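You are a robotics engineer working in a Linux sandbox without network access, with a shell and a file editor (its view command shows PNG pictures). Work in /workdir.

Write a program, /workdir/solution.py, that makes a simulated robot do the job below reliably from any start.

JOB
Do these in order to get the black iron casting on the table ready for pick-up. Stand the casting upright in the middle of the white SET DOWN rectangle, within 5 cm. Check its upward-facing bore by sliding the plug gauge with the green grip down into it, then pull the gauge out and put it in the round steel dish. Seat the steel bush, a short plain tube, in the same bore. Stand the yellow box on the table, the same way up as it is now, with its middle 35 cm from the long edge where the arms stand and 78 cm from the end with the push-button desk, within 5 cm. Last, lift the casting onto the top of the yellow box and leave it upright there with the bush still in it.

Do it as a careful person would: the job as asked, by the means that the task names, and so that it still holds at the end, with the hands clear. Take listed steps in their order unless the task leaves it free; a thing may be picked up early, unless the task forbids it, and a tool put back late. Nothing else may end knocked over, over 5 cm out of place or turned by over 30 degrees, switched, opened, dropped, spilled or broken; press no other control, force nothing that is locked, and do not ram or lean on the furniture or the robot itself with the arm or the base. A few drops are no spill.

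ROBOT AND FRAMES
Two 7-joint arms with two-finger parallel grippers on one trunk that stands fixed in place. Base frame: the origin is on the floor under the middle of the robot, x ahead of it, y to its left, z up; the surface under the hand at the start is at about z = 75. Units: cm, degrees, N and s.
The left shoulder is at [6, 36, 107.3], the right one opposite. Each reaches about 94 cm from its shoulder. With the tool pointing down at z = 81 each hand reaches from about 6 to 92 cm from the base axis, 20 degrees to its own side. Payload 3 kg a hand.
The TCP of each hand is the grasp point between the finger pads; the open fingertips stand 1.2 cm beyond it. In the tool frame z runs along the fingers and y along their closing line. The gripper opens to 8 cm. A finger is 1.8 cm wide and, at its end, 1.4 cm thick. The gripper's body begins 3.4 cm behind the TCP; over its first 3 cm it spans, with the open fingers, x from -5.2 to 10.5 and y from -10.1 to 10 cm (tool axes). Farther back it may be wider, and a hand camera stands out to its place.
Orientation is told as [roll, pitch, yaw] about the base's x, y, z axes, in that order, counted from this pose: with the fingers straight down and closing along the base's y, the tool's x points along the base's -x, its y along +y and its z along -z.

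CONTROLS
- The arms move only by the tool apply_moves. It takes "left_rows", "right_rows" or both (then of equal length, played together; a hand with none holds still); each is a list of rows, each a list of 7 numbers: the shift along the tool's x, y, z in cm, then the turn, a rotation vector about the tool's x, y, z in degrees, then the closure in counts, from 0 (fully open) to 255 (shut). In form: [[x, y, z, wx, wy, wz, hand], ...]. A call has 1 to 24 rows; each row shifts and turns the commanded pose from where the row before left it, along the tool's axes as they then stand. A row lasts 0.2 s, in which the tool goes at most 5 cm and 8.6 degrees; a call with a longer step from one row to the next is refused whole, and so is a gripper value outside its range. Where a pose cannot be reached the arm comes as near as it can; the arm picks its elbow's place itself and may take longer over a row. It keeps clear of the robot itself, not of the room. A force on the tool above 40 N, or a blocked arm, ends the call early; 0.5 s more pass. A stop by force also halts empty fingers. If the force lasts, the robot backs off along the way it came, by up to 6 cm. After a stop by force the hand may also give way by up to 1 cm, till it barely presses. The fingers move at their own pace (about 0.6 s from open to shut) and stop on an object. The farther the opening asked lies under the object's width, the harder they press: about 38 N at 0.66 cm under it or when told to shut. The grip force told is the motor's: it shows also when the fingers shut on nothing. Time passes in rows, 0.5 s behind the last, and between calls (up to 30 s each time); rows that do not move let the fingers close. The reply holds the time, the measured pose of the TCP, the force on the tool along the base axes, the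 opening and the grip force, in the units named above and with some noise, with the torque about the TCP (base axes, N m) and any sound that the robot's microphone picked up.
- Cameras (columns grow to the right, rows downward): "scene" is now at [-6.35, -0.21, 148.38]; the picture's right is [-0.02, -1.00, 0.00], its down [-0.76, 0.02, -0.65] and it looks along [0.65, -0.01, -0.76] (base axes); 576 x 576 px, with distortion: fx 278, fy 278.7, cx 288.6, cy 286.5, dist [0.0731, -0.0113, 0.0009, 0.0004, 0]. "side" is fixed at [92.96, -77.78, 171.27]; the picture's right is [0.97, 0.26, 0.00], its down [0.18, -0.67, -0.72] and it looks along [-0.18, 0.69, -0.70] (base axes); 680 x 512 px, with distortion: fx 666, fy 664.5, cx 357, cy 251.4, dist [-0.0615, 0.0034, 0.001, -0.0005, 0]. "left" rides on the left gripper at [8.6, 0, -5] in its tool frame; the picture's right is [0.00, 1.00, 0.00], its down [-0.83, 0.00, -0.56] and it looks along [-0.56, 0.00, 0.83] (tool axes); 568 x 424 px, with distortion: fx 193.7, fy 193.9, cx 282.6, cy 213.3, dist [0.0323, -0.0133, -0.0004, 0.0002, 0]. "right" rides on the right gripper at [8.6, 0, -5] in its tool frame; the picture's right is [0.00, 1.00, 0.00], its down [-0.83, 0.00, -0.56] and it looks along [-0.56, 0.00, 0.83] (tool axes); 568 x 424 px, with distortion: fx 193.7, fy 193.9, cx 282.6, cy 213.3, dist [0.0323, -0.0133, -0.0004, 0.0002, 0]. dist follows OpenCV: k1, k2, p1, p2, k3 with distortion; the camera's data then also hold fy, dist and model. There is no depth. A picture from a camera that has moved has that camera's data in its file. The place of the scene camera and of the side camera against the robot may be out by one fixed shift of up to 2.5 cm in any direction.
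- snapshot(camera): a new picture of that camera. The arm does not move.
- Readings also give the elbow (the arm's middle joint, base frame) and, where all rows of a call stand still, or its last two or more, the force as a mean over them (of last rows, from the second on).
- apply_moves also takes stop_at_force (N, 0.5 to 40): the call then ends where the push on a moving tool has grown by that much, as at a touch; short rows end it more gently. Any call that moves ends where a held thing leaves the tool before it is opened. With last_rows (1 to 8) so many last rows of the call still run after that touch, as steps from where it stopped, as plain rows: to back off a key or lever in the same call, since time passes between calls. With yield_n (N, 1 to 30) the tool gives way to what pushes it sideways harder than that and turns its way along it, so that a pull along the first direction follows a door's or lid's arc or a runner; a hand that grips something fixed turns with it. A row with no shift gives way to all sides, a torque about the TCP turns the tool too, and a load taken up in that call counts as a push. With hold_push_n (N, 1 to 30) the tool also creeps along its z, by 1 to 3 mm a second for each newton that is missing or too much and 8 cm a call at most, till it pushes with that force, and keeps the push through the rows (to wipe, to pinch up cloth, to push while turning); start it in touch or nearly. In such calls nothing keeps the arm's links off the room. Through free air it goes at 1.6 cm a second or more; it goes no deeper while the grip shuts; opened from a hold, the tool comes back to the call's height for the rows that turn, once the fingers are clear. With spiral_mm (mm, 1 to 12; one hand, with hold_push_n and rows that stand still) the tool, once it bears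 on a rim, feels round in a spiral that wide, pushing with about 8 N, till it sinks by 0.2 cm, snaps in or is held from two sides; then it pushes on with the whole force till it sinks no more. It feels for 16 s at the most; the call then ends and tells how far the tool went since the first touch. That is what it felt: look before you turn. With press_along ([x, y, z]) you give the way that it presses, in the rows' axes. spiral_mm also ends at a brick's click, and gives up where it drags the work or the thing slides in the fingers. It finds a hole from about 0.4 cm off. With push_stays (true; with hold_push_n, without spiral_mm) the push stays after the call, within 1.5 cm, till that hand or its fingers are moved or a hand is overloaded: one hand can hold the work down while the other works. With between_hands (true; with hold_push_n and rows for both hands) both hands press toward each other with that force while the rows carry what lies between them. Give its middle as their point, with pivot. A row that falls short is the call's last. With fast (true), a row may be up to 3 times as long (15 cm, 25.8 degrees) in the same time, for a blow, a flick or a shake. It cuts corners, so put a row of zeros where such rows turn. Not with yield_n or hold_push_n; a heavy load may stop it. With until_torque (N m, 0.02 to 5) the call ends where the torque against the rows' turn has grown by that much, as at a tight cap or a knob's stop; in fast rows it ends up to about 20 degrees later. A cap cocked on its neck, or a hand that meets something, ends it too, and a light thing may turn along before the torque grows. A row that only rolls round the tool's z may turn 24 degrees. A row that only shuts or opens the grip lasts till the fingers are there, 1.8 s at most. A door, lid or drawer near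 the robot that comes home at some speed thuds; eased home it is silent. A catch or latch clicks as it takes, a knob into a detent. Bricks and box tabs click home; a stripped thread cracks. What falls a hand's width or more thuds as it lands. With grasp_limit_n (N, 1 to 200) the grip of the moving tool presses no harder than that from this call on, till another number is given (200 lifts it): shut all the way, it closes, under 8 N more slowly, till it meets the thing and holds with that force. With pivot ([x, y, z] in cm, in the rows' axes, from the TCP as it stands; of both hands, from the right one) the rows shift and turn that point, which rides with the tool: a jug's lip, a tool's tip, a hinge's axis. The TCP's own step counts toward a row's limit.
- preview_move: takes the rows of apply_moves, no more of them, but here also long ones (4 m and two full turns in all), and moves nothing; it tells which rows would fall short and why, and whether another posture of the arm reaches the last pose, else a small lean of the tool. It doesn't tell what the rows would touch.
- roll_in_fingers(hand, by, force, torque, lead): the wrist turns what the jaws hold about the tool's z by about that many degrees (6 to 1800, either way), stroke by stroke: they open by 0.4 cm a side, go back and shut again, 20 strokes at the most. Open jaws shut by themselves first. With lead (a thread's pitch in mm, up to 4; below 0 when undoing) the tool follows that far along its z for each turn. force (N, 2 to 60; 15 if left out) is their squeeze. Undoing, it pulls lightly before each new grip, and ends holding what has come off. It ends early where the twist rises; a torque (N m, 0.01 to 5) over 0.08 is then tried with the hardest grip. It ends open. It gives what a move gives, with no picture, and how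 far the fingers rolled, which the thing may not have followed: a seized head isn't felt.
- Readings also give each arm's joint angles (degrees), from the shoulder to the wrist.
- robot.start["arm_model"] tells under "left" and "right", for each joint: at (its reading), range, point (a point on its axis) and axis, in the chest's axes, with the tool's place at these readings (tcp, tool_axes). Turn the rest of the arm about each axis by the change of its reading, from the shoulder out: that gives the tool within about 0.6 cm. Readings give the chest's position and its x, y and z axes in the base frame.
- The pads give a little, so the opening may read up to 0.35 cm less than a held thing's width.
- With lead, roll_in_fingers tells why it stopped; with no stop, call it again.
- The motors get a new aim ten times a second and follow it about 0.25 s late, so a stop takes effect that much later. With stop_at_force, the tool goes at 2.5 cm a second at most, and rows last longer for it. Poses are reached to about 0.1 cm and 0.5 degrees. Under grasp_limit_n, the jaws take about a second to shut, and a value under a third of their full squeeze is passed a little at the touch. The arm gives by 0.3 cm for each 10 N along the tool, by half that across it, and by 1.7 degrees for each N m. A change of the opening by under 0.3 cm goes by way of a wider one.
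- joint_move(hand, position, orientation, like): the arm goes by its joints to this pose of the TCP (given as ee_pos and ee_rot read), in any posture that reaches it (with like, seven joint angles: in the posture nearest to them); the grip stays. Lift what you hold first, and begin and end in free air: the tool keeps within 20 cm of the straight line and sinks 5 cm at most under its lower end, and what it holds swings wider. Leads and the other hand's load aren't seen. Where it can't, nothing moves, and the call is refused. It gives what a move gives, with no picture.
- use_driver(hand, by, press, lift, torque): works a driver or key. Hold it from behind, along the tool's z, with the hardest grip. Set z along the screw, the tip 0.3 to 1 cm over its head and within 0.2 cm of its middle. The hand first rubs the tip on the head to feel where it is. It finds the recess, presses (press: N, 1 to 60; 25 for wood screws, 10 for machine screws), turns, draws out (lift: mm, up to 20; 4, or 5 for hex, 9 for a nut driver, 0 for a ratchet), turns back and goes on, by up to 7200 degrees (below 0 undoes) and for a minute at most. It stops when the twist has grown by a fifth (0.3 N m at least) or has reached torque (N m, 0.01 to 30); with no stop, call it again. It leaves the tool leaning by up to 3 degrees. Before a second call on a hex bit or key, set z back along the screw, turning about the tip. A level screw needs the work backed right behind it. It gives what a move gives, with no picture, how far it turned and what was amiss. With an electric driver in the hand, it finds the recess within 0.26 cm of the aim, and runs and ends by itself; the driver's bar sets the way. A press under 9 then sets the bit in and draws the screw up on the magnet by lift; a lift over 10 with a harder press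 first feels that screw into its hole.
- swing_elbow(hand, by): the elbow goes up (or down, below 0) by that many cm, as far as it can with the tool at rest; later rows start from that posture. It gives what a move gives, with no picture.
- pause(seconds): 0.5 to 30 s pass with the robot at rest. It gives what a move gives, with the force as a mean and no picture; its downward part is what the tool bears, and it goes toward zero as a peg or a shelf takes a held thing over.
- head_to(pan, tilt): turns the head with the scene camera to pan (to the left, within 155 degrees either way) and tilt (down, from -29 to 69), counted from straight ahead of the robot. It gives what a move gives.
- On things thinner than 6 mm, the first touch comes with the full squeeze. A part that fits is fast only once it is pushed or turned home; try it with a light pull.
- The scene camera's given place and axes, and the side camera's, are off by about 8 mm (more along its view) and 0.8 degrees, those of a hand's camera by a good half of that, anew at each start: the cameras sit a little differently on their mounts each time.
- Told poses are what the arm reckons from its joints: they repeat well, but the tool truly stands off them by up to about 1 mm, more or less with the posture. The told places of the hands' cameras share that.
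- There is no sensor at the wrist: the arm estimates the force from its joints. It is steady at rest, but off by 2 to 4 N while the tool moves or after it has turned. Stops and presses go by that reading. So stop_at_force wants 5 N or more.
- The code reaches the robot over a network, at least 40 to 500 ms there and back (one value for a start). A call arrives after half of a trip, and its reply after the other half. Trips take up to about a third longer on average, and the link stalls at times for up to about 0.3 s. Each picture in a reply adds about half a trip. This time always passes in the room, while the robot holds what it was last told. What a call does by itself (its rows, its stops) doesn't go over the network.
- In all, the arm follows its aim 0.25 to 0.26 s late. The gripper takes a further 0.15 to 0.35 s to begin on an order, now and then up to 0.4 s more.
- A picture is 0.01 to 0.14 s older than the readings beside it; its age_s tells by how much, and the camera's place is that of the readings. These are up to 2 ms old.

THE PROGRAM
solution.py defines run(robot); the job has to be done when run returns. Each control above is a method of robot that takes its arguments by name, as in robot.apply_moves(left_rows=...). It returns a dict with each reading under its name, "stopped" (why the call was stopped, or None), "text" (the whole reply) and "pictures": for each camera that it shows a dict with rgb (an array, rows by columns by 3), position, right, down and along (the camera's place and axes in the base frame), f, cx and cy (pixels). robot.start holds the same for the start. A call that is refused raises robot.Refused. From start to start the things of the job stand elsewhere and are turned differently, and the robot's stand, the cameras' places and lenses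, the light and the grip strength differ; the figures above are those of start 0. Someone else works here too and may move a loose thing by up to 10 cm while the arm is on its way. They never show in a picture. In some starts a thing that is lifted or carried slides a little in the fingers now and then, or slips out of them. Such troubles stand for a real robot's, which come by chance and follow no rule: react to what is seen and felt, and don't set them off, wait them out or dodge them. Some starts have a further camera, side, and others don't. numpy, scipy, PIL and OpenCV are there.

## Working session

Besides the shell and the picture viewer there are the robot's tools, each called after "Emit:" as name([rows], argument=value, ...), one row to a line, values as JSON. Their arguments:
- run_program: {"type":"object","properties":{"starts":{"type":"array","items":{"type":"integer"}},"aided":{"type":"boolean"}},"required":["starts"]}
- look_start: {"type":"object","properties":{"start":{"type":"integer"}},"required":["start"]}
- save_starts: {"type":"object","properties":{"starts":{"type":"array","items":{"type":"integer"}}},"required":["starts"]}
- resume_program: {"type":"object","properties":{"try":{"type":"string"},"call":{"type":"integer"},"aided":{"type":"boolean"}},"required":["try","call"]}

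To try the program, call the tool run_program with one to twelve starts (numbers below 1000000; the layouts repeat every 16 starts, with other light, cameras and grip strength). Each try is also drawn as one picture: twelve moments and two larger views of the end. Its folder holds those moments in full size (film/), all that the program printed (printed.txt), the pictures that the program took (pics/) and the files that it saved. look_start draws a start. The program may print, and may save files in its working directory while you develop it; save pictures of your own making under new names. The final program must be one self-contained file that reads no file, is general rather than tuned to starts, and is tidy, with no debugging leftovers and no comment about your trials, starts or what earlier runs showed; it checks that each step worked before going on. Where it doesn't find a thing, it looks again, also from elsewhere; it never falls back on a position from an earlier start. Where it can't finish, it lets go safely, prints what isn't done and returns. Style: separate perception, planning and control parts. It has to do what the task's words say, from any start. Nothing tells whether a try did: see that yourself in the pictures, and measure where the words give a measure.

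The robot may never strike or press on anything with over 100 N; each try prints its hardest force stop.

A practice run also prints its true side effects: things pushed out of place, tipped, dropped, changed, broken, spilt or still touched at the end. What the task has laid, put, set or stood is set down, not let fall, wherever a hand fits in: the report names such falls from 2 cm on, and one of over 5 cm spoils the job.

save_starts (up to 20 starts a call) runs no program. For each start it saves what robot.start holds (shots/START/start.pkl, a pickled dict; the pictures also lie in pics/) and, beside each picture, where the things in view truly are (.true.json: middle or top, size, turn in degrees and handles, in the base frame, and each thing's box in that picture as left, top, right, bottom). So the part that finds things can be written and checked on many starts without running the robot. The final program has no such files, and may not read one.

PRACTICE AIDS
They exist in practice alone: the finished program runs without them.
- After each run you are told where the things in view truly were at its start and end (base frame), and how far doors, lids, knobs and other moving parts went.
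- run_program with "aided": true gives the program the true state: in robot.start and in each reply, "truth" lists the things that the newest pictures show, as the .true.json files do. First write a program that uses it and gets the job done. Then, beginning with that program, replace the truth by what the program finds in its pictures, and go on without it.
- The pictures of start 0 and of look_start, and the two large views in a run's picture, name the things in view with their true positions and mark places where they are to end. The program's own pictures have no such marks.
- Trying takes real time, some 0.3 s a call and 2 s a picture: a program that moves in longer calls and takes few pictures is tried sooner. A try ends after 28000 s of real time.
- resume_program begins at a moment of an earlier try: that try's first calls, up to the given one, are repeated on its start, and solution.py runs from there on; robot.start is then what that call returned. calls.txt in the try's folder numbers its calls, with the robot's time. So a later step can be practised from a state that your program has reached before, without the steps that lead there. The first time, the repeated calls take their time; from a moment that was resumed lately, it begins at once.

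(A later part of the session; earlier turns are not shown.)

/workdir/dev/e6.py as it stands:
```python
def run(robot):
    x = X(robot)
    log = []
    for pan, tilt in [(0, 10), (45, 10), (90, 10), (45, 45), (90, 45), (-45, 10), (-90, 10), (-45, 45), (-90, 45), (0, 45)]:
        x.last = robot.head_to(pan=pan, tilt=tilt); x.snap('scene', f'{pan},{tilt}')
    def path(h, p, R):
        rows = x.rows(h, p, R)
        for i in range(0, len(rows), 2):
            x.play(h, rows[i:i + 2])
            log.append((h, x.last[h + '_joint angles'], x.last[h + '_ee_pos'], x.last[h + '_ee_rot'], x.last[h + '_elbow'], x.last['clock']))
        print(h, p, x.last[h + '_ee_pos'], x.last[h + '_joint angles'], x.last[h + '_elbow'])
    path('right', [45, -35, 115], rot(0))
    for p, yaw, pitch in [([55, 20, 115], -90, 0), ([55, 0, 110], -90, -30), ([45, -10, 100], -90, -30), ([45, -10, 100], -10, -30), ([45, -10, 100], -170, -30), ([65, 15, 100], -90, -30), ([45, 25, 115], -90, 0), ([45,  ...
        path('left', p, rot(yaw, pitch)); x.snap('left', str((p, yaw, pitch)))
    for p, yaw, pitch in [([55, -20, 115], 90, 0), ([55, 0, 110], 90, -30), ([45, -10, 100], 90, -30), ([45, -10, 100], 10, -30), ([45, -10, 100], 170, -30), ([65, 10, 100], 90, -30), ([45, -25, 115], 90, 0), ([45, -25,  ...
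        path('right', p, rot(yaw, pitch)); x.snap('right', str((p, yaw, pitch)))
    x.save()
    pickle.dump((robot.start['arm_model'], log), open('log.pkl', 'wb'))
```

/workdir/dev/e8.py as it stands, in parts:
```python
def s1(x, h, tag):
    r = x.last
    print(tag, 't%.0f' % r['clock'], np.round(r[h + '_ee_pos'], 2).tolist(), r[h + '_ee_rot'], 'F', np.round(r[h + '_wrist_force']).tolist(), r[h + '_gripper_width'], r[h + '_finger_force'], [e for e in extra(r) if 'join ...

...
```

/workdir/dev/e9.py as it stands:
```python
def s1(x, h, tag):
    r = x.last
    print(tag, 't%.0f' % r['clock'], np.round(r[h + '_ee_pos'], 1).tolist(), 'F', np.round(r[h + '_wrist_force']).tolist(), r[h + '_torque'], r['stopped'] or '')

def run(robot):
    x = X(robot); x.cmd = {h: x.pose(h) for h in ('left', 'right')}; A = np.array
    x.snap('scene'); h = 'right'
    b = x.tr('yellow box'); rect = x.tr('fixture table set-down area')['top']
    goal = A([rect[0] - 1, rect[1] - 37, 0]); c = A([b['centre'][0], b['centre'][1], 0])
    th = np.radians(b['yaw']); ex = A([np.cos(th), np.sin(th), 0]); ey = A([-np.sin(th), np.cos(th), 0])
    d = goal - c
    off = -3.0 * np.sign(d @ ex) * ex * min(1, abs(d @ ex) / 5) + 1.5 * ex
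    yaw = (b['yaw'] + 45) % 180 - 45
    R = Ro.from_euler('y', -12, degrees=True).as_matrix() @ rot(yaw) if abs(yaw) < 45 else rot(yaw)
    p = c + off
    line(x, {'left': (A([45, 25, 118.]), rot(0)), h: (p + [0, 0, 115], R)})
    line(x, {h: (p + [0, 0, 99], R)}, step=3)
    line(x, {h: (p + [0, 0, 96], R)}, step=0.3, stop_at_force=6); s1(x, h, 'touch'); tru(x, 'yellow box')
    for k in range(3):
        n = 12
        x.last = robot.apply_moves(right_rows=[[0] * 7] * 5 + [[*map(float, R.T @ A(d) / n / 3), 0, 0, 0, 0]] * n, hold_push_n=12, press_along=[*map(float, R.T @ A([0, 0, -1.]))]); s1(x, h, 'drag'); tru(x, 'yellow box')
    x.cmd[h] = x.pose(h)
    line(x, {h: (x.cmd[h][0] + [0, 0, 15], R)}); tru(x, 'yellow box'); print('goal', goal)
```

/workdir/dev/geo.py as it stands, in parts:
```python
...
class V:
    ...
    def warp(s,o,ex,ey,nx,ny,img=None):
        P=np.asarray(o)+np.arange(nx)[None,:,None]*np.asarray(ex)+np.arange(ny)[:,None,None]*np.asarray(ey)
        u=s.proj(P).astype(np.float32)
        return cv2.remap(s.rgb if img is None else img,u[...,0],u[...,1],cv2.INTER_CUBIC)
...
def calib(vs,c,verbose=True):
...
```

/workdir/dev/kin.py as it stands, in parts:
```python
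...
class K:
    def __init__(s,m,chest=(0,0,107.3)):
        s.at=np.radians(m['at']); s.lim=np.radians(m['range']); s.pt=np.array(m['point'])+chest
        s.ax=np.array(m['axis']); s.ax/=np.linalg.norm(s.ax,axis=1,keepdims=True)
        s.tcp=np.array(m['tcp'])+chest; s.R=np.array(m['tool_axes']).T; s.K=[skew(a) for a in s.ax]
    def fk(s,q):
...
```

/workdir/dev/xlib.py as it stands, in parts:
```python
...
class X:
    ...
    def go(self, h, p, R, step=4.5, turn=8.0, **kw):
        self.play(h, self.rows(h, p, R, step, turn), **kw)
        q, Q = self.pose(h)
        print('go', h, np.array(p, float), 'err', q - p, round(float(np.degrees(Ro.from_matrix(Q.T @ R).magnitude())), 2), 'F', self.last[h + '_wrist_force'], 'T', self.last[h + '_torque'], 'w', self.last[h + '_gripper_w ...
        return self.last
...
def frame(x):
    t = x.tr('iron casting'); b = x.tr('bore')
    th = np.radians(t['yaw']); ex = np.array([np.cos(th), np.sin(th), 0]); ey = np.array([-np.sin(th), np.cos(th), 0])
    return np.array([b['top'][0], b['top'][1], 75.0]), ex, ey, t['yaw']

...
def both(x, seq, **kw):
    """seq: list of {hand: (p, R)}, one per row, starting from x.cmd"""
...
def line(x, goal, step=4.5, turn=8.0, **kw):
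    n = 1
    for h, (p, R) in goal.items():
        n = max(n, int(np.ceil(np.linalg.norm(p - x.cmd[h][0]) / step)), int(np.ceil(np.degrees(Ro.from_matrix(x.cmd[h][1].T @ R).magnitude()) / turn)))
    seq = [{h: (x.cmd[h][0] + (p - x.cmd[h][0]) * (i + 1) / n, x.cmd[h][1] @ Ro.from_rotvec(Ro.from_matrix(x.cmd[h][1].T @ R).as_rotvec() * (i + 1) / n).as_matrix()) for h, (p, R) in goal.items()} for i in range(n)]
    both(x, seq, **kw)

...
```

View /workdir/v/a.png

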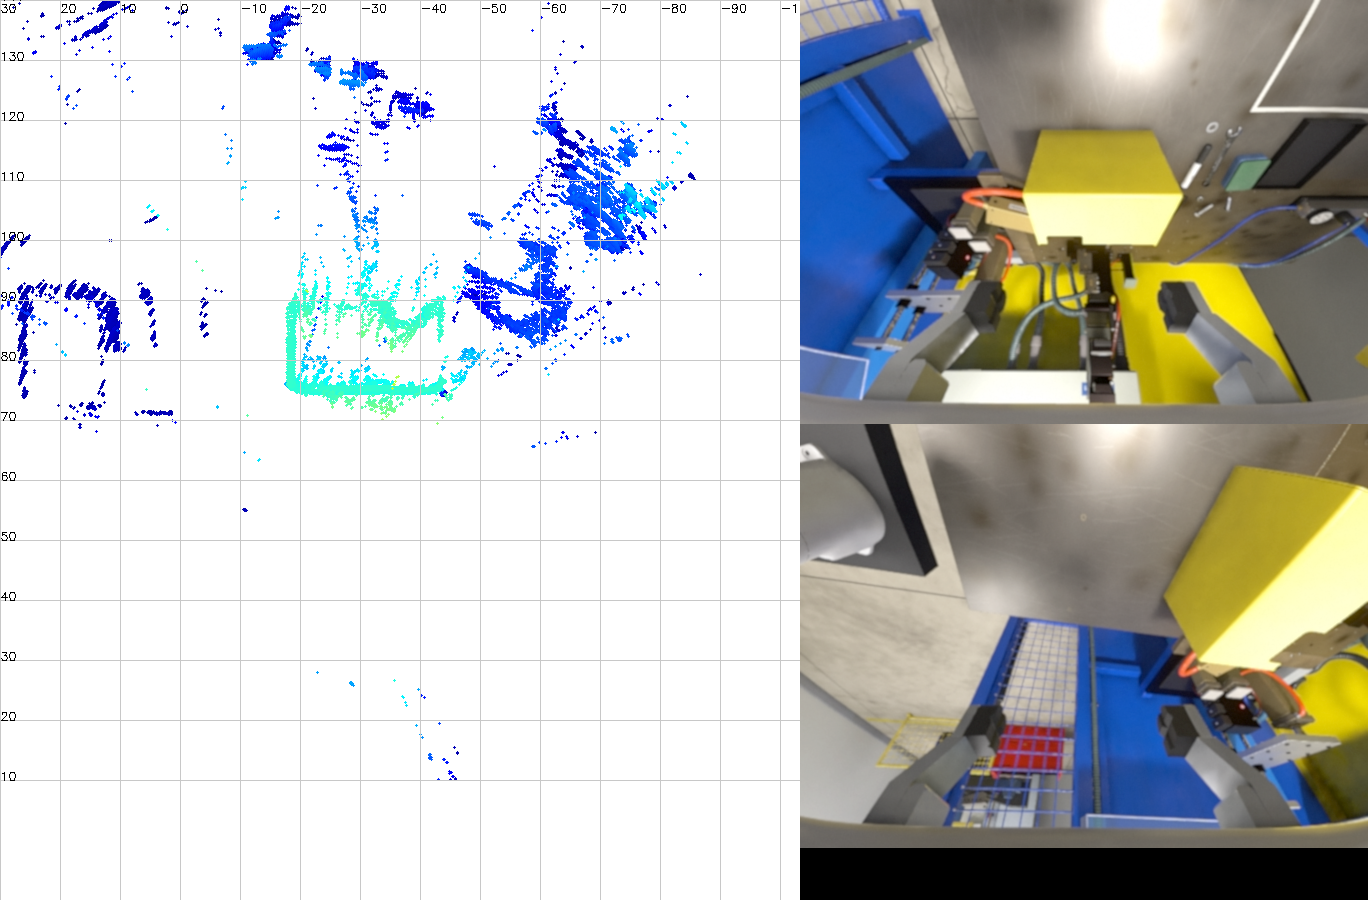

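```bash
cd /workdir; python - <<'E'
import pickle,cv2,numpy as np,sys
sys.path.insert(0,'dev'); from geo import *
S=pickle.load(open('runs/009_start0/shots.pkl','rb'))
vs=[V(s['pic']) for s in S if s['cam']=='left']
x=calib(vs,(66,12))
ims=[]
for k in (6,7,8,10):
    im=gam(vs[k].warp([90,70,75],[0,-1/6,0],[-1/6,0,0],480,450),.7); im=np.ascontiguousarray(im)
    for y in (53,): cv2.line(im,(int((70-y)*6),0),(int((70-y)*6),30),(255,0,0),1);cv2.line(im,(int((70-y)*6),400),(int((70-y)*6),450),(255,0,0),1)
    cv2.line(im,(0,360),(30,360),(255,0,0),1);cv2.line(im,(440,360),(480,360),(255,0,0),1)
    ims.append(im)
cv2.imwrite('v/a.png',np.vstack([np.hstack(ims[:2]),np.hstack(ims[2:])])[...,::-1])
E
```

```text
[66.17 12.01  0.   10.42 20.63  0.1  -0.48 -0.29 -0.44 -0.07 -0.42] 0.07025783714495273 1028 [0.05, 0.2, 0.07, 0.07, 0.23, 0.06, 0.07, 0.06, 0.07, 0.07]
```

View /workdir/v/a.png

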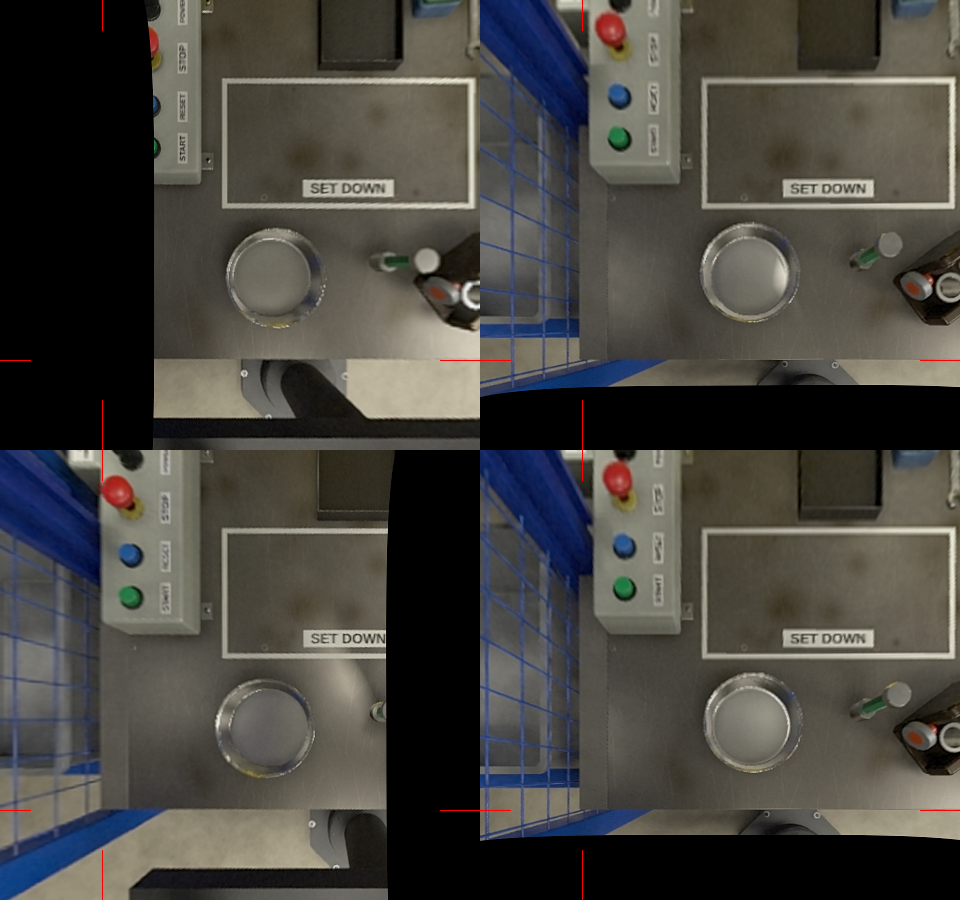

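```bash
mkdir -p /workdir/src; cd /workdir/src; cat > 0_shapes.py <<'E'
"""Get the iron casting ready for pick-up.

The casting is heavier than one hand's payload, so both hands carry it, each by one of its long walls.
One hand takes the plug gauge and the bush by their tops and feels them into the bore. The yellow box
is pinched at a free edge and drawn to its place.

Lengths are in cm, angles in degrees, forces in N, all in the base frame unless said otherwise.
A *place* is [x, y, z, yaw] of a thing's foot. A *pose* is [x, y, z, yaw, tilt] of a TCP: the fingers
point down, lean by tilt toward the heading yaw, and close along the level line across that heading.
"""
import itertools
from dataclasses import dataclass

import cv2
import numpy as np
from scipy import ndimage, optimize
from scipy.spatial.transform import Rotation

# ======================================================================================================
# Shapes of the things, each in its own frame
# ======================================================================================================

SIDES = ("left", "right")
TABLE = 75.0
BOX_FROM_EDGE, BOX_FROM_END = 35.0, 78.0
TOLERANCE = 5.0

# Casting: the origin lies under the bore, x points to its closed end and y to its tall wall.
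CASTING_MIDDLE = (3.5, 0.35, 0.0)
CASTING_WEIGHT = 31.0
BORE_TOP, BORE_BOTTOM = 4.92, 1.2
TALL_WALL_GRIP, LOW_WALL_GRIP = (-0.3, 4.5, 8.4), (5.0, -3.5, 4.2)

# Box: the origin lies under its middle and its open side faces -x.
BOX_TOP = 21.6
BOX_TOP_MIDDLE = (0.8, 0.0, BOX_TOP)

DISH_RIM, DISH_FLOOR = 4.2, 1.4


@dataclass(frozen=True)
class Peg:
    """An upright cylinder that goes into the bore."""
    length: float
    width: float
    pinch: float  # how much of its upper end the fingers take


PEGS = {"gauge": Peg(10.4, 3.2, 1.9), "bush": Peg(5.2, 2.8, 1.25)}

# Solids are upright prisms: x from, x to, y from, y to, top, and a radius added round them.
SOLIDS = {
    "casting": [(-4.0, 11.0, -4.65, 5.35, 1.2, 0), (0, 0, 0, 0, BORE_TOP, 2.2), (-3.5, 7.5, -4.4, -2.6, 4.95, 0),
                (7.0, 10.8, -3.5, 5.2, 4.4, 0), (-2.2, 1.8, 3.7, 5.3, 9.9, 0), (1.8, 2.8, 3.7, 5.3, 9.2, 0),
                (2.8, 3.8, 3.7, 5.3, 8.2, 0), (3.8, 5.0, 3.7, 5.3, 7.3, 0), (5.0, 8.3, 3.7, 5.3, 6.2, 0),
                (-4.0, -2.9, 1.3, 4.9, 6.45, 0), (-4.0, -1.2, 0.5, 3.7, 5.7, 0)],
    "gauge": [(0, 0, 0, 0, 10.4, 1.6)],
    "bush": [(0, 0, 0, 0, 5.2, 1.4)],
    "dish": [(0, 0, 0, 0, DISH_RIM, 7.5)],
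    "box": [(-6.4, 7.8, -12.5, 12.5, BOX_TOP, 0), (-7.8, -6.4, -12.5, -12.2, BOX_TOP, 0),
            (-7.8, -6.4, 12.2, 12.5, BOX_TOP, 0)],
    # The furniture of the cell, from the middle of the rectangle: table, push-button desk, small parts,
    # the fences at both ends, the machine's low fixture and its tall parts.
    "area": [(-200, 200, -200, 200, 0, 0), (-8, 30, 26, 45, 10.5, 0), (13, 60, -17, 45, 3.3, 0),
             (-46, 200, 41, 200, 200, 0), (-46, 200, -200, -100, 200, 0), (19, 200, -200, -67, 14, 0),
             (35, 200, -200, -67, 200, 0), (48, 200, -200, 200, 200, 0)],
}


def to_base(place, points):
    """Points given in the frame of a place (or of many places), in the base frame."""
    place, points = np.asarray(place, float), np.asarray(points, float)
    c, s = np.cos(np.radians(place[..., 3])), np.sin(np.radians(place[..., 3]))
    x, y, z = points[..., 0], points[..., 1], points[..., 2]
    return np.stack(np.broadcast_arrays(c * x - s * y, s * x + c * y, z), -1) + place[..., :3]


def to_local(place, points):
    return to_base([0, 0, 0, -place[3]], np.asarray(points, float) - place[:3])


def attitude(poses):
    """The tool's axes, as columns, at one or many poses."""
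    yaw, tilt = np.radians(poses[..., 3]), np.radians(poses[..., 4])
    c, s, ct, st = np.cos(yaw), np.sin(yaw), np.cos(tilt), np.sin(tilt)
    return np.stack([np.stack([-ct * c, -ct * s, -st], -1), np.stack([-s, c, 0 * c], -1),
                     np.stack([st * c, st * s, -ct], -1)], -1)


def shifted(pose, by):
    out = np.array(pose, float)
    out[:3] += by
    return out


def raised(pose, height):
    return shifted(pose, (0, 0, height))


def drawn_back(pose, distance):
    return shifted(pose, -distance * attitude(pose)[:, 2])


def wrap(angle, about=0.0):
    return (angle - about + 180) % 360 - 180 + about


def apart(a, b):
    """The level distance between two points, places or poses."""
    return float(np.hypot(a[0] - b[0], a[1] - b[1]))


class Setback(Exception):
    """A step did not go as planned and has to be taken up again."""

E
cat > 2_planning.py <<'E'

# ======================================================================================================
# Planning
# ======================================================================================================

HOVER = 9.0  # a hand looks once more from this far over its grip
CRUISE = TABLE + 32.0  # an empty hand passes over everything on the table at this height
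WALL_OPENING, BOX_OPENING = 3.8, 4.2
CAMERA_IN_TOOL, CAMERA_PITCH = np.array([8.6, 0.0, -5.0]), 34.0
AWAY, CLOSE, GONE, UNCHECKED = range(4)  # how a leg of a route stands to the thing that it works on


def lattice(xs, ys, zs):
    return np.array(list(itertools.product(xs, ys, zs)), float)


HAND_POINTS = np.vstack([
    lattice((-2.5, 0, 2.5), np.linspace(-10, 10, 11), (-3.8,)),
    lattice((-2.7, 2.7), np.linspace(-10.3, 10.3, 11), (-5.8, -7.9, -10)),
    lattice((0,), (-10.3, 10.3), (-5.8, -7.9, -10)),
    lattice((-5.2,), (-1.8, 0, 1.8), (-4.8, -6.6, -8.5)),
    lattice((8.0, 10.6), (-1.3, 1.3), (-4.8, -7.9)),
    lattice((4.5, 6.3), (-0.6, 0.6), (-7.2,))])
# Balls round the wrist and the hand, in the tool's frame: x, y, z, radius.
WRIST_BALLS = np.array([(0, 0, -13, 4.8), (5.5, 0, -13, 3.3), (0, 0, -19, 5.2), (0, 0, -25, 5.2)])
HAND_BALLS = np.array([(0, -7, -6.5, 3.8), (0, 0, -6.5, 3.8), (0, 7, -6.5, 3.8), (9.3, 0, -6.3, 2.0)])


def finger_points(opening):
    outline = [(0, 1.2), (1.4, 1.2), (0, -0.6), (1.7, -0.6), (2.6, -2.0), (0.3, -2.0), (2.6, -3.5)]
    return np.array([(x, sign * (opening / 2 + y), z) for x in (-0.9, 0.9) for sign in (-1, 1) for y, z in outline])


def in_base(poses, points):
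    """Points of the tool at many poses."""
    return poses[..., None, :3] + points @ np.swapaxes(attitude(poses), -1, -2)


def crowding(gap, margin):
    """The cost of a clearance: none when ample, steep under the margin, endless under a third of it."""
    cost = np.clip(1 - gap / (margin + 2.5), 0, None) ** 2 + 20 * np.clip(1 - gap / margin, 0, None) ** 2
    return np.where(gap < margin / 3, np.inf, cost)


class Arm:
    """The kinematics of one arm, for many postures at once."""

    def __init__(self, side, start):
        model = start["arm_model"][side]
        origin, axes = np.array(start["chest position"], float), np.array(start["chest axes"], float)
        self.inward = -1.0 if side == "left" else 1.0
        self.at, self.limits = np.array(model["at"], float), np.array(model["range"], float)
        self.points = origin + np.array(model["point"]) @ axes
        self.axes = np.array(model["axis"]) @ axes
        self.axes /= np.linalg.norm(self.axes, axis=1, keepdims=True)
        self.tcp, self.tool = origin + np.array(model["tcp"]) @ axes, (np.array(model["tool_axes"]) @ axes).T
        self.shoulder = self.points[0]

    def forward(self, q):
        """The TCP, the tool's axes, and a point and the direction of each joint's axis."""
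        turn, shift = np.tile(np.eye(3), (len(q), 1, 1)), np.zeros((len(q), 3))
        points, axes = [], []
        for point, axis, angle in zip(self.points, self.axes, np.radians(q - self.at).T):
            points.append(turn @ point + shift)
            axes.append(turn @ axis)
            cross = np.cross(np.eye(3), axis)
            turn = turn @ (np.eye(3) + np.sin(angle)[:, None, None] * cross
                           + (1 - np.cos(angle))[:, None, None] * (cross @ cross))
            shift = points[-1] - turn @ point
        return turn @ self.tcp + shift, turn @ self.tool, np.stack(points, 1), np.stack(axes, 1)

    def follow(self, posture, paths):
        """The postures along paths of poses, by the least motion of the joints, and how far each falls short."""
        q, postures, misses = np.tile(posture, (len(paths), 1)), [], []
        for poses in np.swapaxes(paths, 0, 1):
            wanted = attitude(poses)
            for _ in range(3):
                tcp, tool, points, axes = self.forward(q)
                error = np.hstack([poses[:, :3] - tcp, 15 * np.cross(tool, wanted, axis=1).sum(2)])
                jacobian = np.concatenate([np.cross(axes, tcp[:, None] - points), 30 * axes], 2)
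                normal = np.swapaxes(jacobian, 1, 2) @ jacobian + 0.3 * np.eye(6)
                step = (jacobian @ np.linalg.solve(normal, error[..., None]))[..., 0]
                q = q + np.clip(np.degrees(step), -25, 25)
            postures.append(q)
            misses.append(np.linalg.norm(error, axis=1))
        return np.stack(postures, 1), np.stack(misses, 1)

    def strain(self, q):
        """The cost of postures near a joint's stop, near full stretch or with a straight wrist."""
        room = np.minimum(q - self.limits[:, 0], self.limits[:, 1] - q).min(-1)
        room = np.minimum(room, np.minimum(q[..., 3] - 36, 2 * np.abs(q[..., 5])))
        return np.where(room < 2, np.inf, 3 * np.clip(1 - room / 25, 0, None) ** 2)

    def balls(self, q):
        """Balls that cover the links, then the hand: their centres for each posture, and their radii."""
        tcp, tool, points, axes = self.forward(q.reshape(-1, 7))
        shoulder, upper, elbow, wrist = (points[:, i] for i in (0, 2, 3, 4))
        bar, forearm = self.inward * axes[:, 5], -axes[:, 4]
        forearm = forearm * np.sign(((elbow - wrist) * forearm).sum(1, keepdims=True))
        links = [((shoulder + upper) / 2, 7), (upper, 7), (elbow, 9), (wrist + 31 * forearm, 6.5),
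                 (wrist + 22 * forearm, 6.5), (wrist + 14 * forearm + 5.5 * bar, 5),
                 (wrist + 7 * forearm + 7.5 * bar, 4.8), (wrist + 8 * bar, 5.3), (wrist, 6)]
        on_tool = np.vstack([WRIST_BALLS, HAND_BALLS])
        centres = np.concatenate([np.stack([centre for centre, _ in links], 1),
                                  tcp[:, None] + on_tool[:, :3] @ np.swapaxes(tool, 1, 2)], 1)
        return centres.reshape(q.shape[:-1] + (-1, 3)), np.array([r for _, r in links] + list(on_tool[:, 3]))

    def heading(self, point):
        return np.degrees(np.arctan2(point[1] - self.shoulder[1], point[0] - self.shoulder[0]))

    def pose(self, point, yaw, tilt):
        """A pose with its yaw wound into the range of the last joint."""
        return np.array([*point[:3], wrap(yaw, self.heading(point) + 45 * self.inward), tilt], float)


def gap_to(name, place, points):
    """The distance from points to a thing."""
    local = to_local(place, points).astype(np.float32)
    gap = np.full(local.shape[:-1], np.inf, np.float32)
    for x0, x1, y0, y1, top, radius in SOLIDS[name]:
        dx = np.maximum(np.abs(local[..., 0] - (x0 + x1) / 2) - (x1 - x0) / 2, 0)
        dy = np.maximum(np.abs(local[..., 1] - (y0 + y1) / 2) - (y1 - y0) / 2, 0)
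        aside = np.maximum(np.sqrt(dx * dx + dy * dy) - radius, 0)
        above = np.maximum(local[..., 2] - top, 0)
        gap = np.minimum(gap, np.sqrt(aside * aside + above * above))
    return gap


def subdivide(routes, counts):
    """Paths of poses along routes of waypoints, with so many steps for each leg."""
    legs = [routes[:, i, None] + (routes[:, i + 1, None] - routes[:, i, None]) * np.linspace(0, 1, n + 1)[1:, None]
            for i, n in enumerate(counts)]
    return np.concatenate(legs, 1)


def steps_for(routes):
    legs = np.abs(np.diff(routes, axis=1))
    return np.maximum(np.ceil(np.maximum(np.linalg.norm(legs[..., :3], axis=-1) / 4,
                                         legs[..., 3:].max(-1) / 14).max(0)), 1).astype(int)


@dataclass
class Carry:
    """How two hands take the casting, how high they carry it and where they put it."""
    grips: dict  # for each hand, its pose in the casting's frame
    lead_in: dict  # for each hand, the waypoints to its hover over the grip
    height: float
    goal: np.ndarray
    routes: dict  # for each hand, all its waypoints


def grip_at(place, grip):
    """A pose given in a thing's frame, in the base frame."""
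    return np.array([*to_base(place, grip[:3]), place[3] + grip[3], grip[4]])


def casting_between(start, goal, share):
    """The casting's place on a straight way along which it turns about its middle."""
    middle = to_base(start, CASTING_MIDDLE) * (1 - share) + to_base(goal, CASTING_MIDDLE) * share
    return casting_about(middle, start[3] * (1 - share) + goal[3] * share)


def casting_about(middle, yaw):
    return np.array([*to_base([*middle, yaw], np.negative(CASTING_MIDDLE)), yaw])


class Planner:
    """Chooses grips and routes that the arms reach and that keep clear of everything known."""

    def __init__(self, rig, places):
        self.rig, self.places = rig, places
        self.arms = {side: Arm(side, rig.readings) for side in SIDES}

    # ---- judging routes ----

    def judge(self, routes, stages, opening, target=None, pinched=True, without=()):
        """The cost of each of many alternatives, given as a route for one hand or for both.

        stages tells for each leg how it stands to the target. Near a pinched target the fingers may touch it.
        """
        routes = {side: np.array(each, float) for side, each in routes.items()}
        counts = np.max([steps_for(each) for each in routes.values()], 0)
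        stage = np.repeat(stages, counts)
        paths, balls, cost = {}, {}, 0.0
        for side, arm in self.arms.items():
            q = self.rig.joints(side)[None, None]
            if side in routes:
                paths[side] = subdivide(routes[side], counts)
                q, miss = arm.follow(q[0, 0], paths[side])
                travel = np.linalg.norm(np.diff(q, axis=1), axis=-1).sum(1)
                strain = np.where(miss < 0.3, arm.strain(q), np.inf)[:, stage != UNCHECKED]
                cost = cost + strain.max(1) + travel / 600
            balls[side] = arm.balls(q)
        (left, left_radii), (right, right_radii) = balls["left"], balls["right"]
        between = np.linalg.norm(left[..., None, :] - right[..., None, :, :], axis=-1)
        between = (between - left_radii[:, None] - right_radii)[:, stage != UNCHECKED]
        cost = cost + crowding(between.min((1, 2, 3)), 1.0)
        for side in routes:
            alive = np.flatnonzero(np.isfinite(cost))
            centres, radii = balls[side]
            links = centres[alive, :, :-len(HAND_BALLS)], radii[:-len(HAND_BALLS)]
            cost[alive] += self._room(paths[side][alive], links, stage, opening, target, pinched, without)
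        return cost

    def _room(self, paths, links, stage, opening, target, pinched, without):
        points = in_base(paths, np.vstack([HAND_POINTS, finger_points(opening)]))
        cost = np.zeros(len(paths))
        for name, place in self.places.items():
            if name in without:
                continue
            live = stage <= (CLOSE if name == target else GONE)
            close = (stage[live] == CLOSE) & (name == target)
            hand = gap_to(name, place, points[:, live])
            if pinched:
                hand[:, close, len(HAND_POINTS):] = np.inf
            hand = crowding(hand.min(2, initial=np.inf), np.where(close, 0.15, 1.2))
            arm = crowding((gap_to(name, place, links[0][:, live]) - links[1]).min(2, initial=np.inf), 2.0)
            cost += hand.max(1, initial=0) + arm.max(1, initial=0)
        return cost

    def transit(self, side, goal, height):
        """Waypoints from where the hand is to a pose: up, across and down."""
        here = self.rig.pose(side)
        height = max(here[2], goal[2], height)
        return [here, raised(here, height - here[2]), raised(goal, height - goal[2]), goal]

    def _best(self, side, ends, dislikes, stages, opening, floor=0.0, **how):
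        """The cheapest of some endings, each a list of poses, with the way there: cost, index and route."""
        routes = [self.transit(side, end[0], max(height, floor)) + list(end[1:])
                  for end in ends for height in (0, CRUISE)]
        cost = self.judge({side: routes}, [UNCHECKED, AWAY, AWAY] + list(stages), opening, **how)
        cost += np.repeat(dislikes, 2) + np.tile([0, 0.05], len(ends))
        best = int(np.argmin(cost))
        return cost[best], best // 2, routes[best]

    # ---- one hand ----

    def way_to(self, side, pose, without=()):
        """The route to a pose in free air, or None."""
        cost, _, route = self._best(side, [[pose]], [0], [], self.rig.opening(side), without=without)
        return route if np.isfinite(cost) else None

    def viewpoint(self, side, point, distance, unlike=None):
        """The route to a pose from which the hand's camera sees a point, if possible from a new direction."""
        arm, ends, dislikes = self.arms[side], [], []
        for yaw, slant in itertools.product(range(0, 360, 30), (22, 36, 50)):
            sight = attitude(np.array([0, 0, 0, yaw, slant]))[:, 2]
            pose = arm.pose(np.asarray(point) - distance * sight, yaw, slant - CAMERA_PITCH + 8)
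            ends.append([shifted(pose, -attitude(pose) @ CAMERA_IN_TOOL)])
            sameness = 0 if unlike is None else max(0, 1 - abs(wrap(yaw - unlike)) / 80)
            dislikes.append(slant / 40 + 3 * sameness)
        cost, _, route = self._best(side, ends, dislikes, [], self.rig.opening(side))
        return cost, route

    def over_spot(self, side, point, tilt, rise, opening, floor=0.0, **how):
        """The best heading for a hand that comes straight down on a point: its cost and the route."""
        poses = [self.arms[side].pose(point, yaw, tilt) for yaw in range(0, 360, 15)]
        cost, _, route = self._best(side, [[raised(pose, rise), pose] for pose in poses],
                                    np.zeros(len(poses)), [CLOSE], opening, floor, **how)
        return cost, route

    @staticmethod
    def pinch_height(name, tilt):
        """The height of the TCP over the foot of a peg that it holds."""
        lean = np.radians(abs(tilt))
        return PEGS[name].length - PEGS[name].pinch + 1.2 * np.cos(lean) + 0.9 * np.sin(lean)

    def take_peg(self, side, name, tilt):
        point = raised(self.places[name], self.pinch_height(name, tilt))
        return self.over_spot(side, point, tilt, HOVER, PEGS[name].width + 2.4, target=name)

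    def bring_peg(self, side, name, tilt, home):
        """The way of a held peg into the casting's bore or onto the floor of the dish."""
        depth = BORE_BOTTOM if home == "casting" else DISH_FLOOR
        pinch, clear = self.pinch_height(name, tilt), self.places[home][2] + 12.5
        if "box" in self.places and self._passes_box(self.rig.pose(side), self.places[home]):
            clear = TABLE + BOX_TOP + 2
        return self.over_spot(side, raised(self.places[home], depth + pinch), tilt, 12.5 - depth,
                              PEGS[name].width + 0.9, clear + pinch, target=home, pinched=False, without=[name])

    def _passes_box(self, start, end):
        way = np.linspace([*start[:2], TABLE], [*end[:2], TABLE], 20)
        return gap_to("box", self.places["box"], way).min() < 3

    def hand_for_peg(self, name, homes):
        """The hand and the tilt with which a peg is best taken and brought to each of its homes."""
        best = (np.inf, None, None)
        for tilt, side in itertools.product((0, 12, -12, 24, -24, 36, -36), SIDES):
            cost = abs(tilt) / 12
            for home in homes:
                if cost < best[0]:
                    cost += self.bring_peg(side, name, tilt, home)[0]
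            if cost < best[0]:
                cost += self.take_peg(side, name, tilt)[0]
            if cost < best[0]:
                best = (cost, side, tilt)
        if best[1] is None:
            raise Setback(f"no hand can take the {name} where it has to go")
        return best[1:]

    def box_slide(self, goal):
        """A pinch on the box for drawing it to a point: the hand, the grip, its width and the route to its hover."""
        place, options = self.places["box"], []
        pinches = [((-7.0, y, 18.8), tilt, 0.2, 0.0) for y in (-12.4, 12.4) for tilt in (20, 35, 50)]
        pinches += [((-5.2, 11.5, 21.3), tilt, 2.0, 1.5) for tilt in (-25, -12, 0, 15)]
        grips = [(np.array([*point, flip, tilt if flip == 0 else -tilt]), width, dislike)
                 for point, tilt, width, dislike in pinches for flip in (0, 180)]
        for side, arm in self.arms.items():
            ends = []
            for grip, _, _ in grips:
                pose = grip_at(place, grip)
                pose = arm.pose(pose, pose[3], pose[4])
                slid = [shifted(pose, shift) for shift in box_shifts(place, goal)]
                ends.append([drawn_back(pose, HOVER), pose, *slid, drawn_back(slid[-1], HOVER)])
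            cost, index, route = self._best(side, ends, [dislike for _, _, dislike in grips],
                                            [CLOSE, GONE, GONE, GONE], BOX_OPENING, target="box")
            options.append((cost, side, *grips[index][:2], route[:4]))
        best = min(options, key=lambda option: option[0])
        if not np.isfinite(best[0]):
            raise Setback("no hand can get hold of the box")
        return best[1:]

    # ---- two hands ----

    def casting_carries(self, spots):
        """Ways to carry the casting to one of some spots (middle, yaw, dislike), the best first."""
        start = self.places["casting"]
        holds = [{tall: np.array([*TALL_WALL_GRIP, 0, tall_tilt]), low: np.array([*LOW_WALL_GRIP, 180, low_tilt])}
                 for tall, low in (SIDES, SIDES[::-1])
                 for tall_tilt, low_tilt in ((28, 22), (20, 28), (30, 28), (42, 22), (42, 28), (54, 22), (54, 28))]
        holds = [self._wound(start, hold) for hold in holds]
        lifts = [self._carry(hold, start, start[2] + 3, height) for hold in holds for height in (0, CRUISE)]
        cost = self.judge({side: [carry.routes[side][:7] for carry in lifts] for side in SIDES},
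                          [UNCHECKED, AWAY, AWAY, AWAY, CLOSE, GONE], WALL_OPENING, "casting", without=self._cargo())
        cost = cost.reshape(-1, 2)
        carries, dislikes = [], []
        for hold, costs in zip(holds, cost):
            if not np.isfinite(costs.min()):
                continue
            left = grip_at(start, hold["left"])[3]
            for middle, yaw, dislike in spots:
                turn = wrap(left + yaw - start[3], self.arms["left"].heading(middle) - 60) - left
                goal = casting_about(middle, start[3] + turn)
                for height in self._carry_heights(start, goal):
                    carries.append(self._carry(hold, goal, height, (0, CRUISE)[int(costs.argmin())]))
                    dislikes.append(dislike + (height - TABLE) / 15 + (hold["left"][4] + hold["right"][4]) / 60)
        if not carries:
            return []
        cost = np.concatenate([
            self.judge({side: [carry.routes[side] for carry in carries[i:i + 100]] for side in SIDES},
                       [UNCHECKED, AWAY, AWAY, AWAY, CLOSE] + [GONE] * 7, WALL_OPENING, "casting",
                       without=self._cargo()) for i in range(0, len(carries), 100)]) + dislikes
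        self.costs = np.sort(cost)[:3]
        return [carries[i] for i in np.argsort(cost) if np.isfinite(cost[i])]

    def _wound(self, place, hold):
        """A hold whose yaws come out in the range of each wrist at this place."""
        wound = {}
        for side, grip in hold.items():
            pose = grip_at(place, grip)
            wound[side] = np.array([*grip[:3], self.arms[side].pose(pose, pose[3], 0)[3] - place[3], grip[4]])
        return wound

    def _cargo(self):
        """The things that ride in the casting."""
        return [name for name in PEGS if name in self.places and apart(self.places[name], self.places["casting"]) < 2]

    def _carry_heights(self, start, goal):
        """The lowest height at which the casting's base clears what lies on its way, and a higher one."""
        base = lattice(np.linspace(-4, 11, 7), np.linspace(-4.7, 5.4, 5), (0,))
        swept = np.vstack([to_base(casting_between(start, goal, share), base) for share in np.linspace(0, 1, 16)])
        heights = []
        for height in TABLE + np.array([3.5, 8.0, 13.5, BOX_TOP + 3]):
            swept[:, 2] = height
            if all(gap_to(name, place, swept).min() > 2.4 for name, place in self.places.items()
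                   if name not in ["casting"] + self._cargo()) and height > max(start[2], goal[2]) + 2:
                heights.append(height)
        return sorted({*heights[:1], *[height for height in heights if height > TABLE + 13][:1]})

    def _carry(self, hold, goal, height, cruise):
        start, lead_in, routes = self.places["casting"], {}, {}
        stations = [casting_between(start, goal, share) for share in np.linspace(0, 1, 5)]
        stations = [raised(station, height - station[2]) for station in stations] + [goal]
        for side, grip in hold.items():
            hover = raised(grip_at(start, grip), HOVER)
            lead_in[side] = self.transit(side, drawn_back(hover, 8), cruise) + [hover]
            routes[side] = (lead_in[side] + [grip_at(place, grip) for place in [start] + stations]
                            + [raised(grip_at(goal, grip), HOVER)])
        return Carry(hold, lead_in, height, goal, routes)


def box_shifts(place, goal):
    """The box first comes forward, clear of the small parts beside it, and then goes along the table."""
    dx, dy = goal[0] - place[0], goal[1] - place[1]
    return [(dx, min(dy, 0), 0), (dx, dy, 0)]

E
cat > 3_control.py <<'E'

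# ======================================================================================================
# Control
# ======================================================================================================

FULL_OPENING = 8.0


class Rig:
    """The robot's arms, hands and cameras, with the poses that the arms were last told."""

    def __init__(self, robot):
        self.robot, self.readings = robot, robot.start
        self.aim = {side: self.measured(side) for side in SIDES}
        self.yaw = {side: self.readings[side + "_ee_rot"][2] for side in SIDES}
        self.closure = dict.fromkeys(SIDES, 0)

    # ---- readings ----

    def measured(self, side):
        turn = Rotation.from_euler("xyz", self.readings[side + "_ee_rot"], degrees=True).as_matrix()
        return np.array(self.readings[side + "_ee_pos"], float), turn @ np.diag([-1.0, 1.0, -1.0])

    def pose(self, side):
        point, axes = self.aim[side]
        yaw = wrap(np.degrees(np.arctan2(-axes[0, 1], axes[1, 1])), self.yaw[side])
        return np.array([*point, yaw, np.degrees(np.arctan2(-axes[2, 0], -axes[2, 2]))])

    def joints(self, side):
        return np.array(self.readings[side + "_joint angles"], float)

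    def opening(self, side):
        return self.readings[side + "_gripper_width"]

    def load(self, sides):
        """The weight that these hands bear."""
        return -sum(self.readings[side + "_wrist_force"][2] for side in sides)

    def holds(self, side, width):
        """Whether the fingers press on something of about this width."""
        return abs(self.opening(side) - width) < 0.45 and self.readings[side + "_finger_force"] > 8

    def picture(self, camera):
        return self.robot.snapshot(camera=camera)["pictures"][camera]

    # ---- motion ----

    def _rows(self, side, poses):
        point, axes = self.aim[side]
        rows = []
        for pose in poses:
            turned = attitude(pose)
            row = [*axes.T @ (pose[:3] - point), *Rotation.from_matrix(axes.T @ turned).as_rotvec(degrees=True)]
            rows.append([float(value) for value in row] + [self.closure[side]])
            point, axes = pose[:3], turned
        return rows

    def play(self, paths, **options):
        """Moves hands through poses, one a row. Returns why they stopped on the way, or None."""
        for first in range(0, len(next(iter(paths.values()))), 24):
            part = {side: np.asarray(poses)[first:first + 24] for side, poses in paths.items()}
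            rows = {side + "_rows": self._rows(side, poses) for side, poses in part.items()}
            self.readings = self.robot.apply_moves(**rows, **options)
            stopped = self.readings["stopped"]
            for side, poses in part.items():
                point, axes = self.measured(side)
                self.aim[side], self.yaw[side] = (poses[-1, :3], attitude(poses[-1])), poses[-1, 3]
                if "hold_push_n" in options or "now the measured one" in self.readings["text"]:
                    self.aim[side] = point, axes
                    self.yaw[side] = poses[np.linalg.norm(attitude(poses) - axes, axis=(1, 2)).argmin(), 3]
                elif stopped:
                    self.aim[side] = point, self.aim[side][1]
                elif np.linalg.norm(point - poses[-1, :3]) > 1.5:
                    stopped = f"the {side} hand fell short"
            if stopped:
                return stopped
        return None

    def _leg(self, starts, goals, step, turn, eased):
        count = max(max(np.linalg.norm(goals[side][:3] - starts[side][:3]) / step,
                        np.linalg.norm(goals[side][3:] - starts[side][3:]) / turn) for side in goals)
        shares = progress(int(np.ceil(count * (1.55 if eased else 1) + 1e-6)), eased)
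        return {side: starts[side] + (goals[side] - starts[side]) * shares[:, None] for side in goals}

    def travel(self, routes, step=4.5, turn=7.5, eased=False):
        """Moves through waypoints in free air."""
        starts, legs = {side: self.pose(side) for side in routes}, []
        for poses in zip(*routes.values()):
            goals = dict(zip(routes, poses))
            if any(np.abs(goals[side] - starts[side]).max() > 0.02 for side in goals):
                legs.append(self._leg(starts, goals, step, turn, eased))
                starts = goals
        if legs:
            self.expect_free(self.play({side: np.vstack([leg[side] for leg in legs]) for side in routes}))

    @staticmethod
    def expect_free(stopped):
        if stopped:
            raise Setback(stopped)

    def shift(self, sides, by, **how):
        self.travel({side: [shifted(self.pose(side), by)] for side in sides}, **how)

    def feel(self, goals, force):
        """Moves slowly and straight to poses. Returns whether a hand met something on the way."""
        starts = {side: self.pose(side) for side in goals}
        stopped = self.play(self._leg(starts, goals, 0.5, 2.0, False), stop_at_force=force)
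        if stopped and "as much as was asked" not in stopped:
            raise Setback(stopped)
        return stopped is not None

    def trim(self, side, pose, reach=0.0):
        """Takes out the level error of the point that hangs this far under the TCP, as the readings tell it."""
        point, axes = self.measured(side)
        down = np.array([0, 0, -reach])
        error = pose[:3] + down - (point + axes @ attitude(pose).T @ down)
        if np.hypot(*error[:2]) > 0.03:
            self.shift([side], (error[0], error[1], 0))

    def set_opening(self, sides, width):
        for side in sides:
            self.closure[side] = int(round(255 * (1 - width / FULL_OPENING)))
        self.expect_free(self.play({side: [self.pose(side)] * 5 for side in sides}))

    def search_hole(self, side, force=8, spiral=5):
        """Presses straight down and feels round till what the hand holds sinks into a hole."""
        pose = self.pose(side)
        down = [float(value) for value in -attitude(pose)[2]]
        stopped = self.play({side: [pose] * 12}, hold_push_n=force, spiral_mm=spiral, press_along=down)
        if stopped and "left the tool" in stopped:
            raise Setback(stopped)

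    def in_reach(self, routes):
        """Asks the robot whether both arms can follow these waypoints without meeting each other."""
        counts = [1 + int(max(abs(route[i + 1][3] - route[i][3]) for route in routes.values()) // 120)
                  for i in range(len(routes["left"]) - 1)]
        rows = {side + "_rows": self._rows(side, subdivide(np.array([route]), counts)[0])
                for side, route in routes.items()}
        return "fall short" not in self.robot.preview_move(**rows)["text"]


def progress(count, eased):
    """The shares of a way that are done after each of so many rows."""
    share = np.linspace(0, 1, count + 1)[1:]
    return share * share * (3 - 2 * share) if eased else share

E
```

```text
(no output)
```

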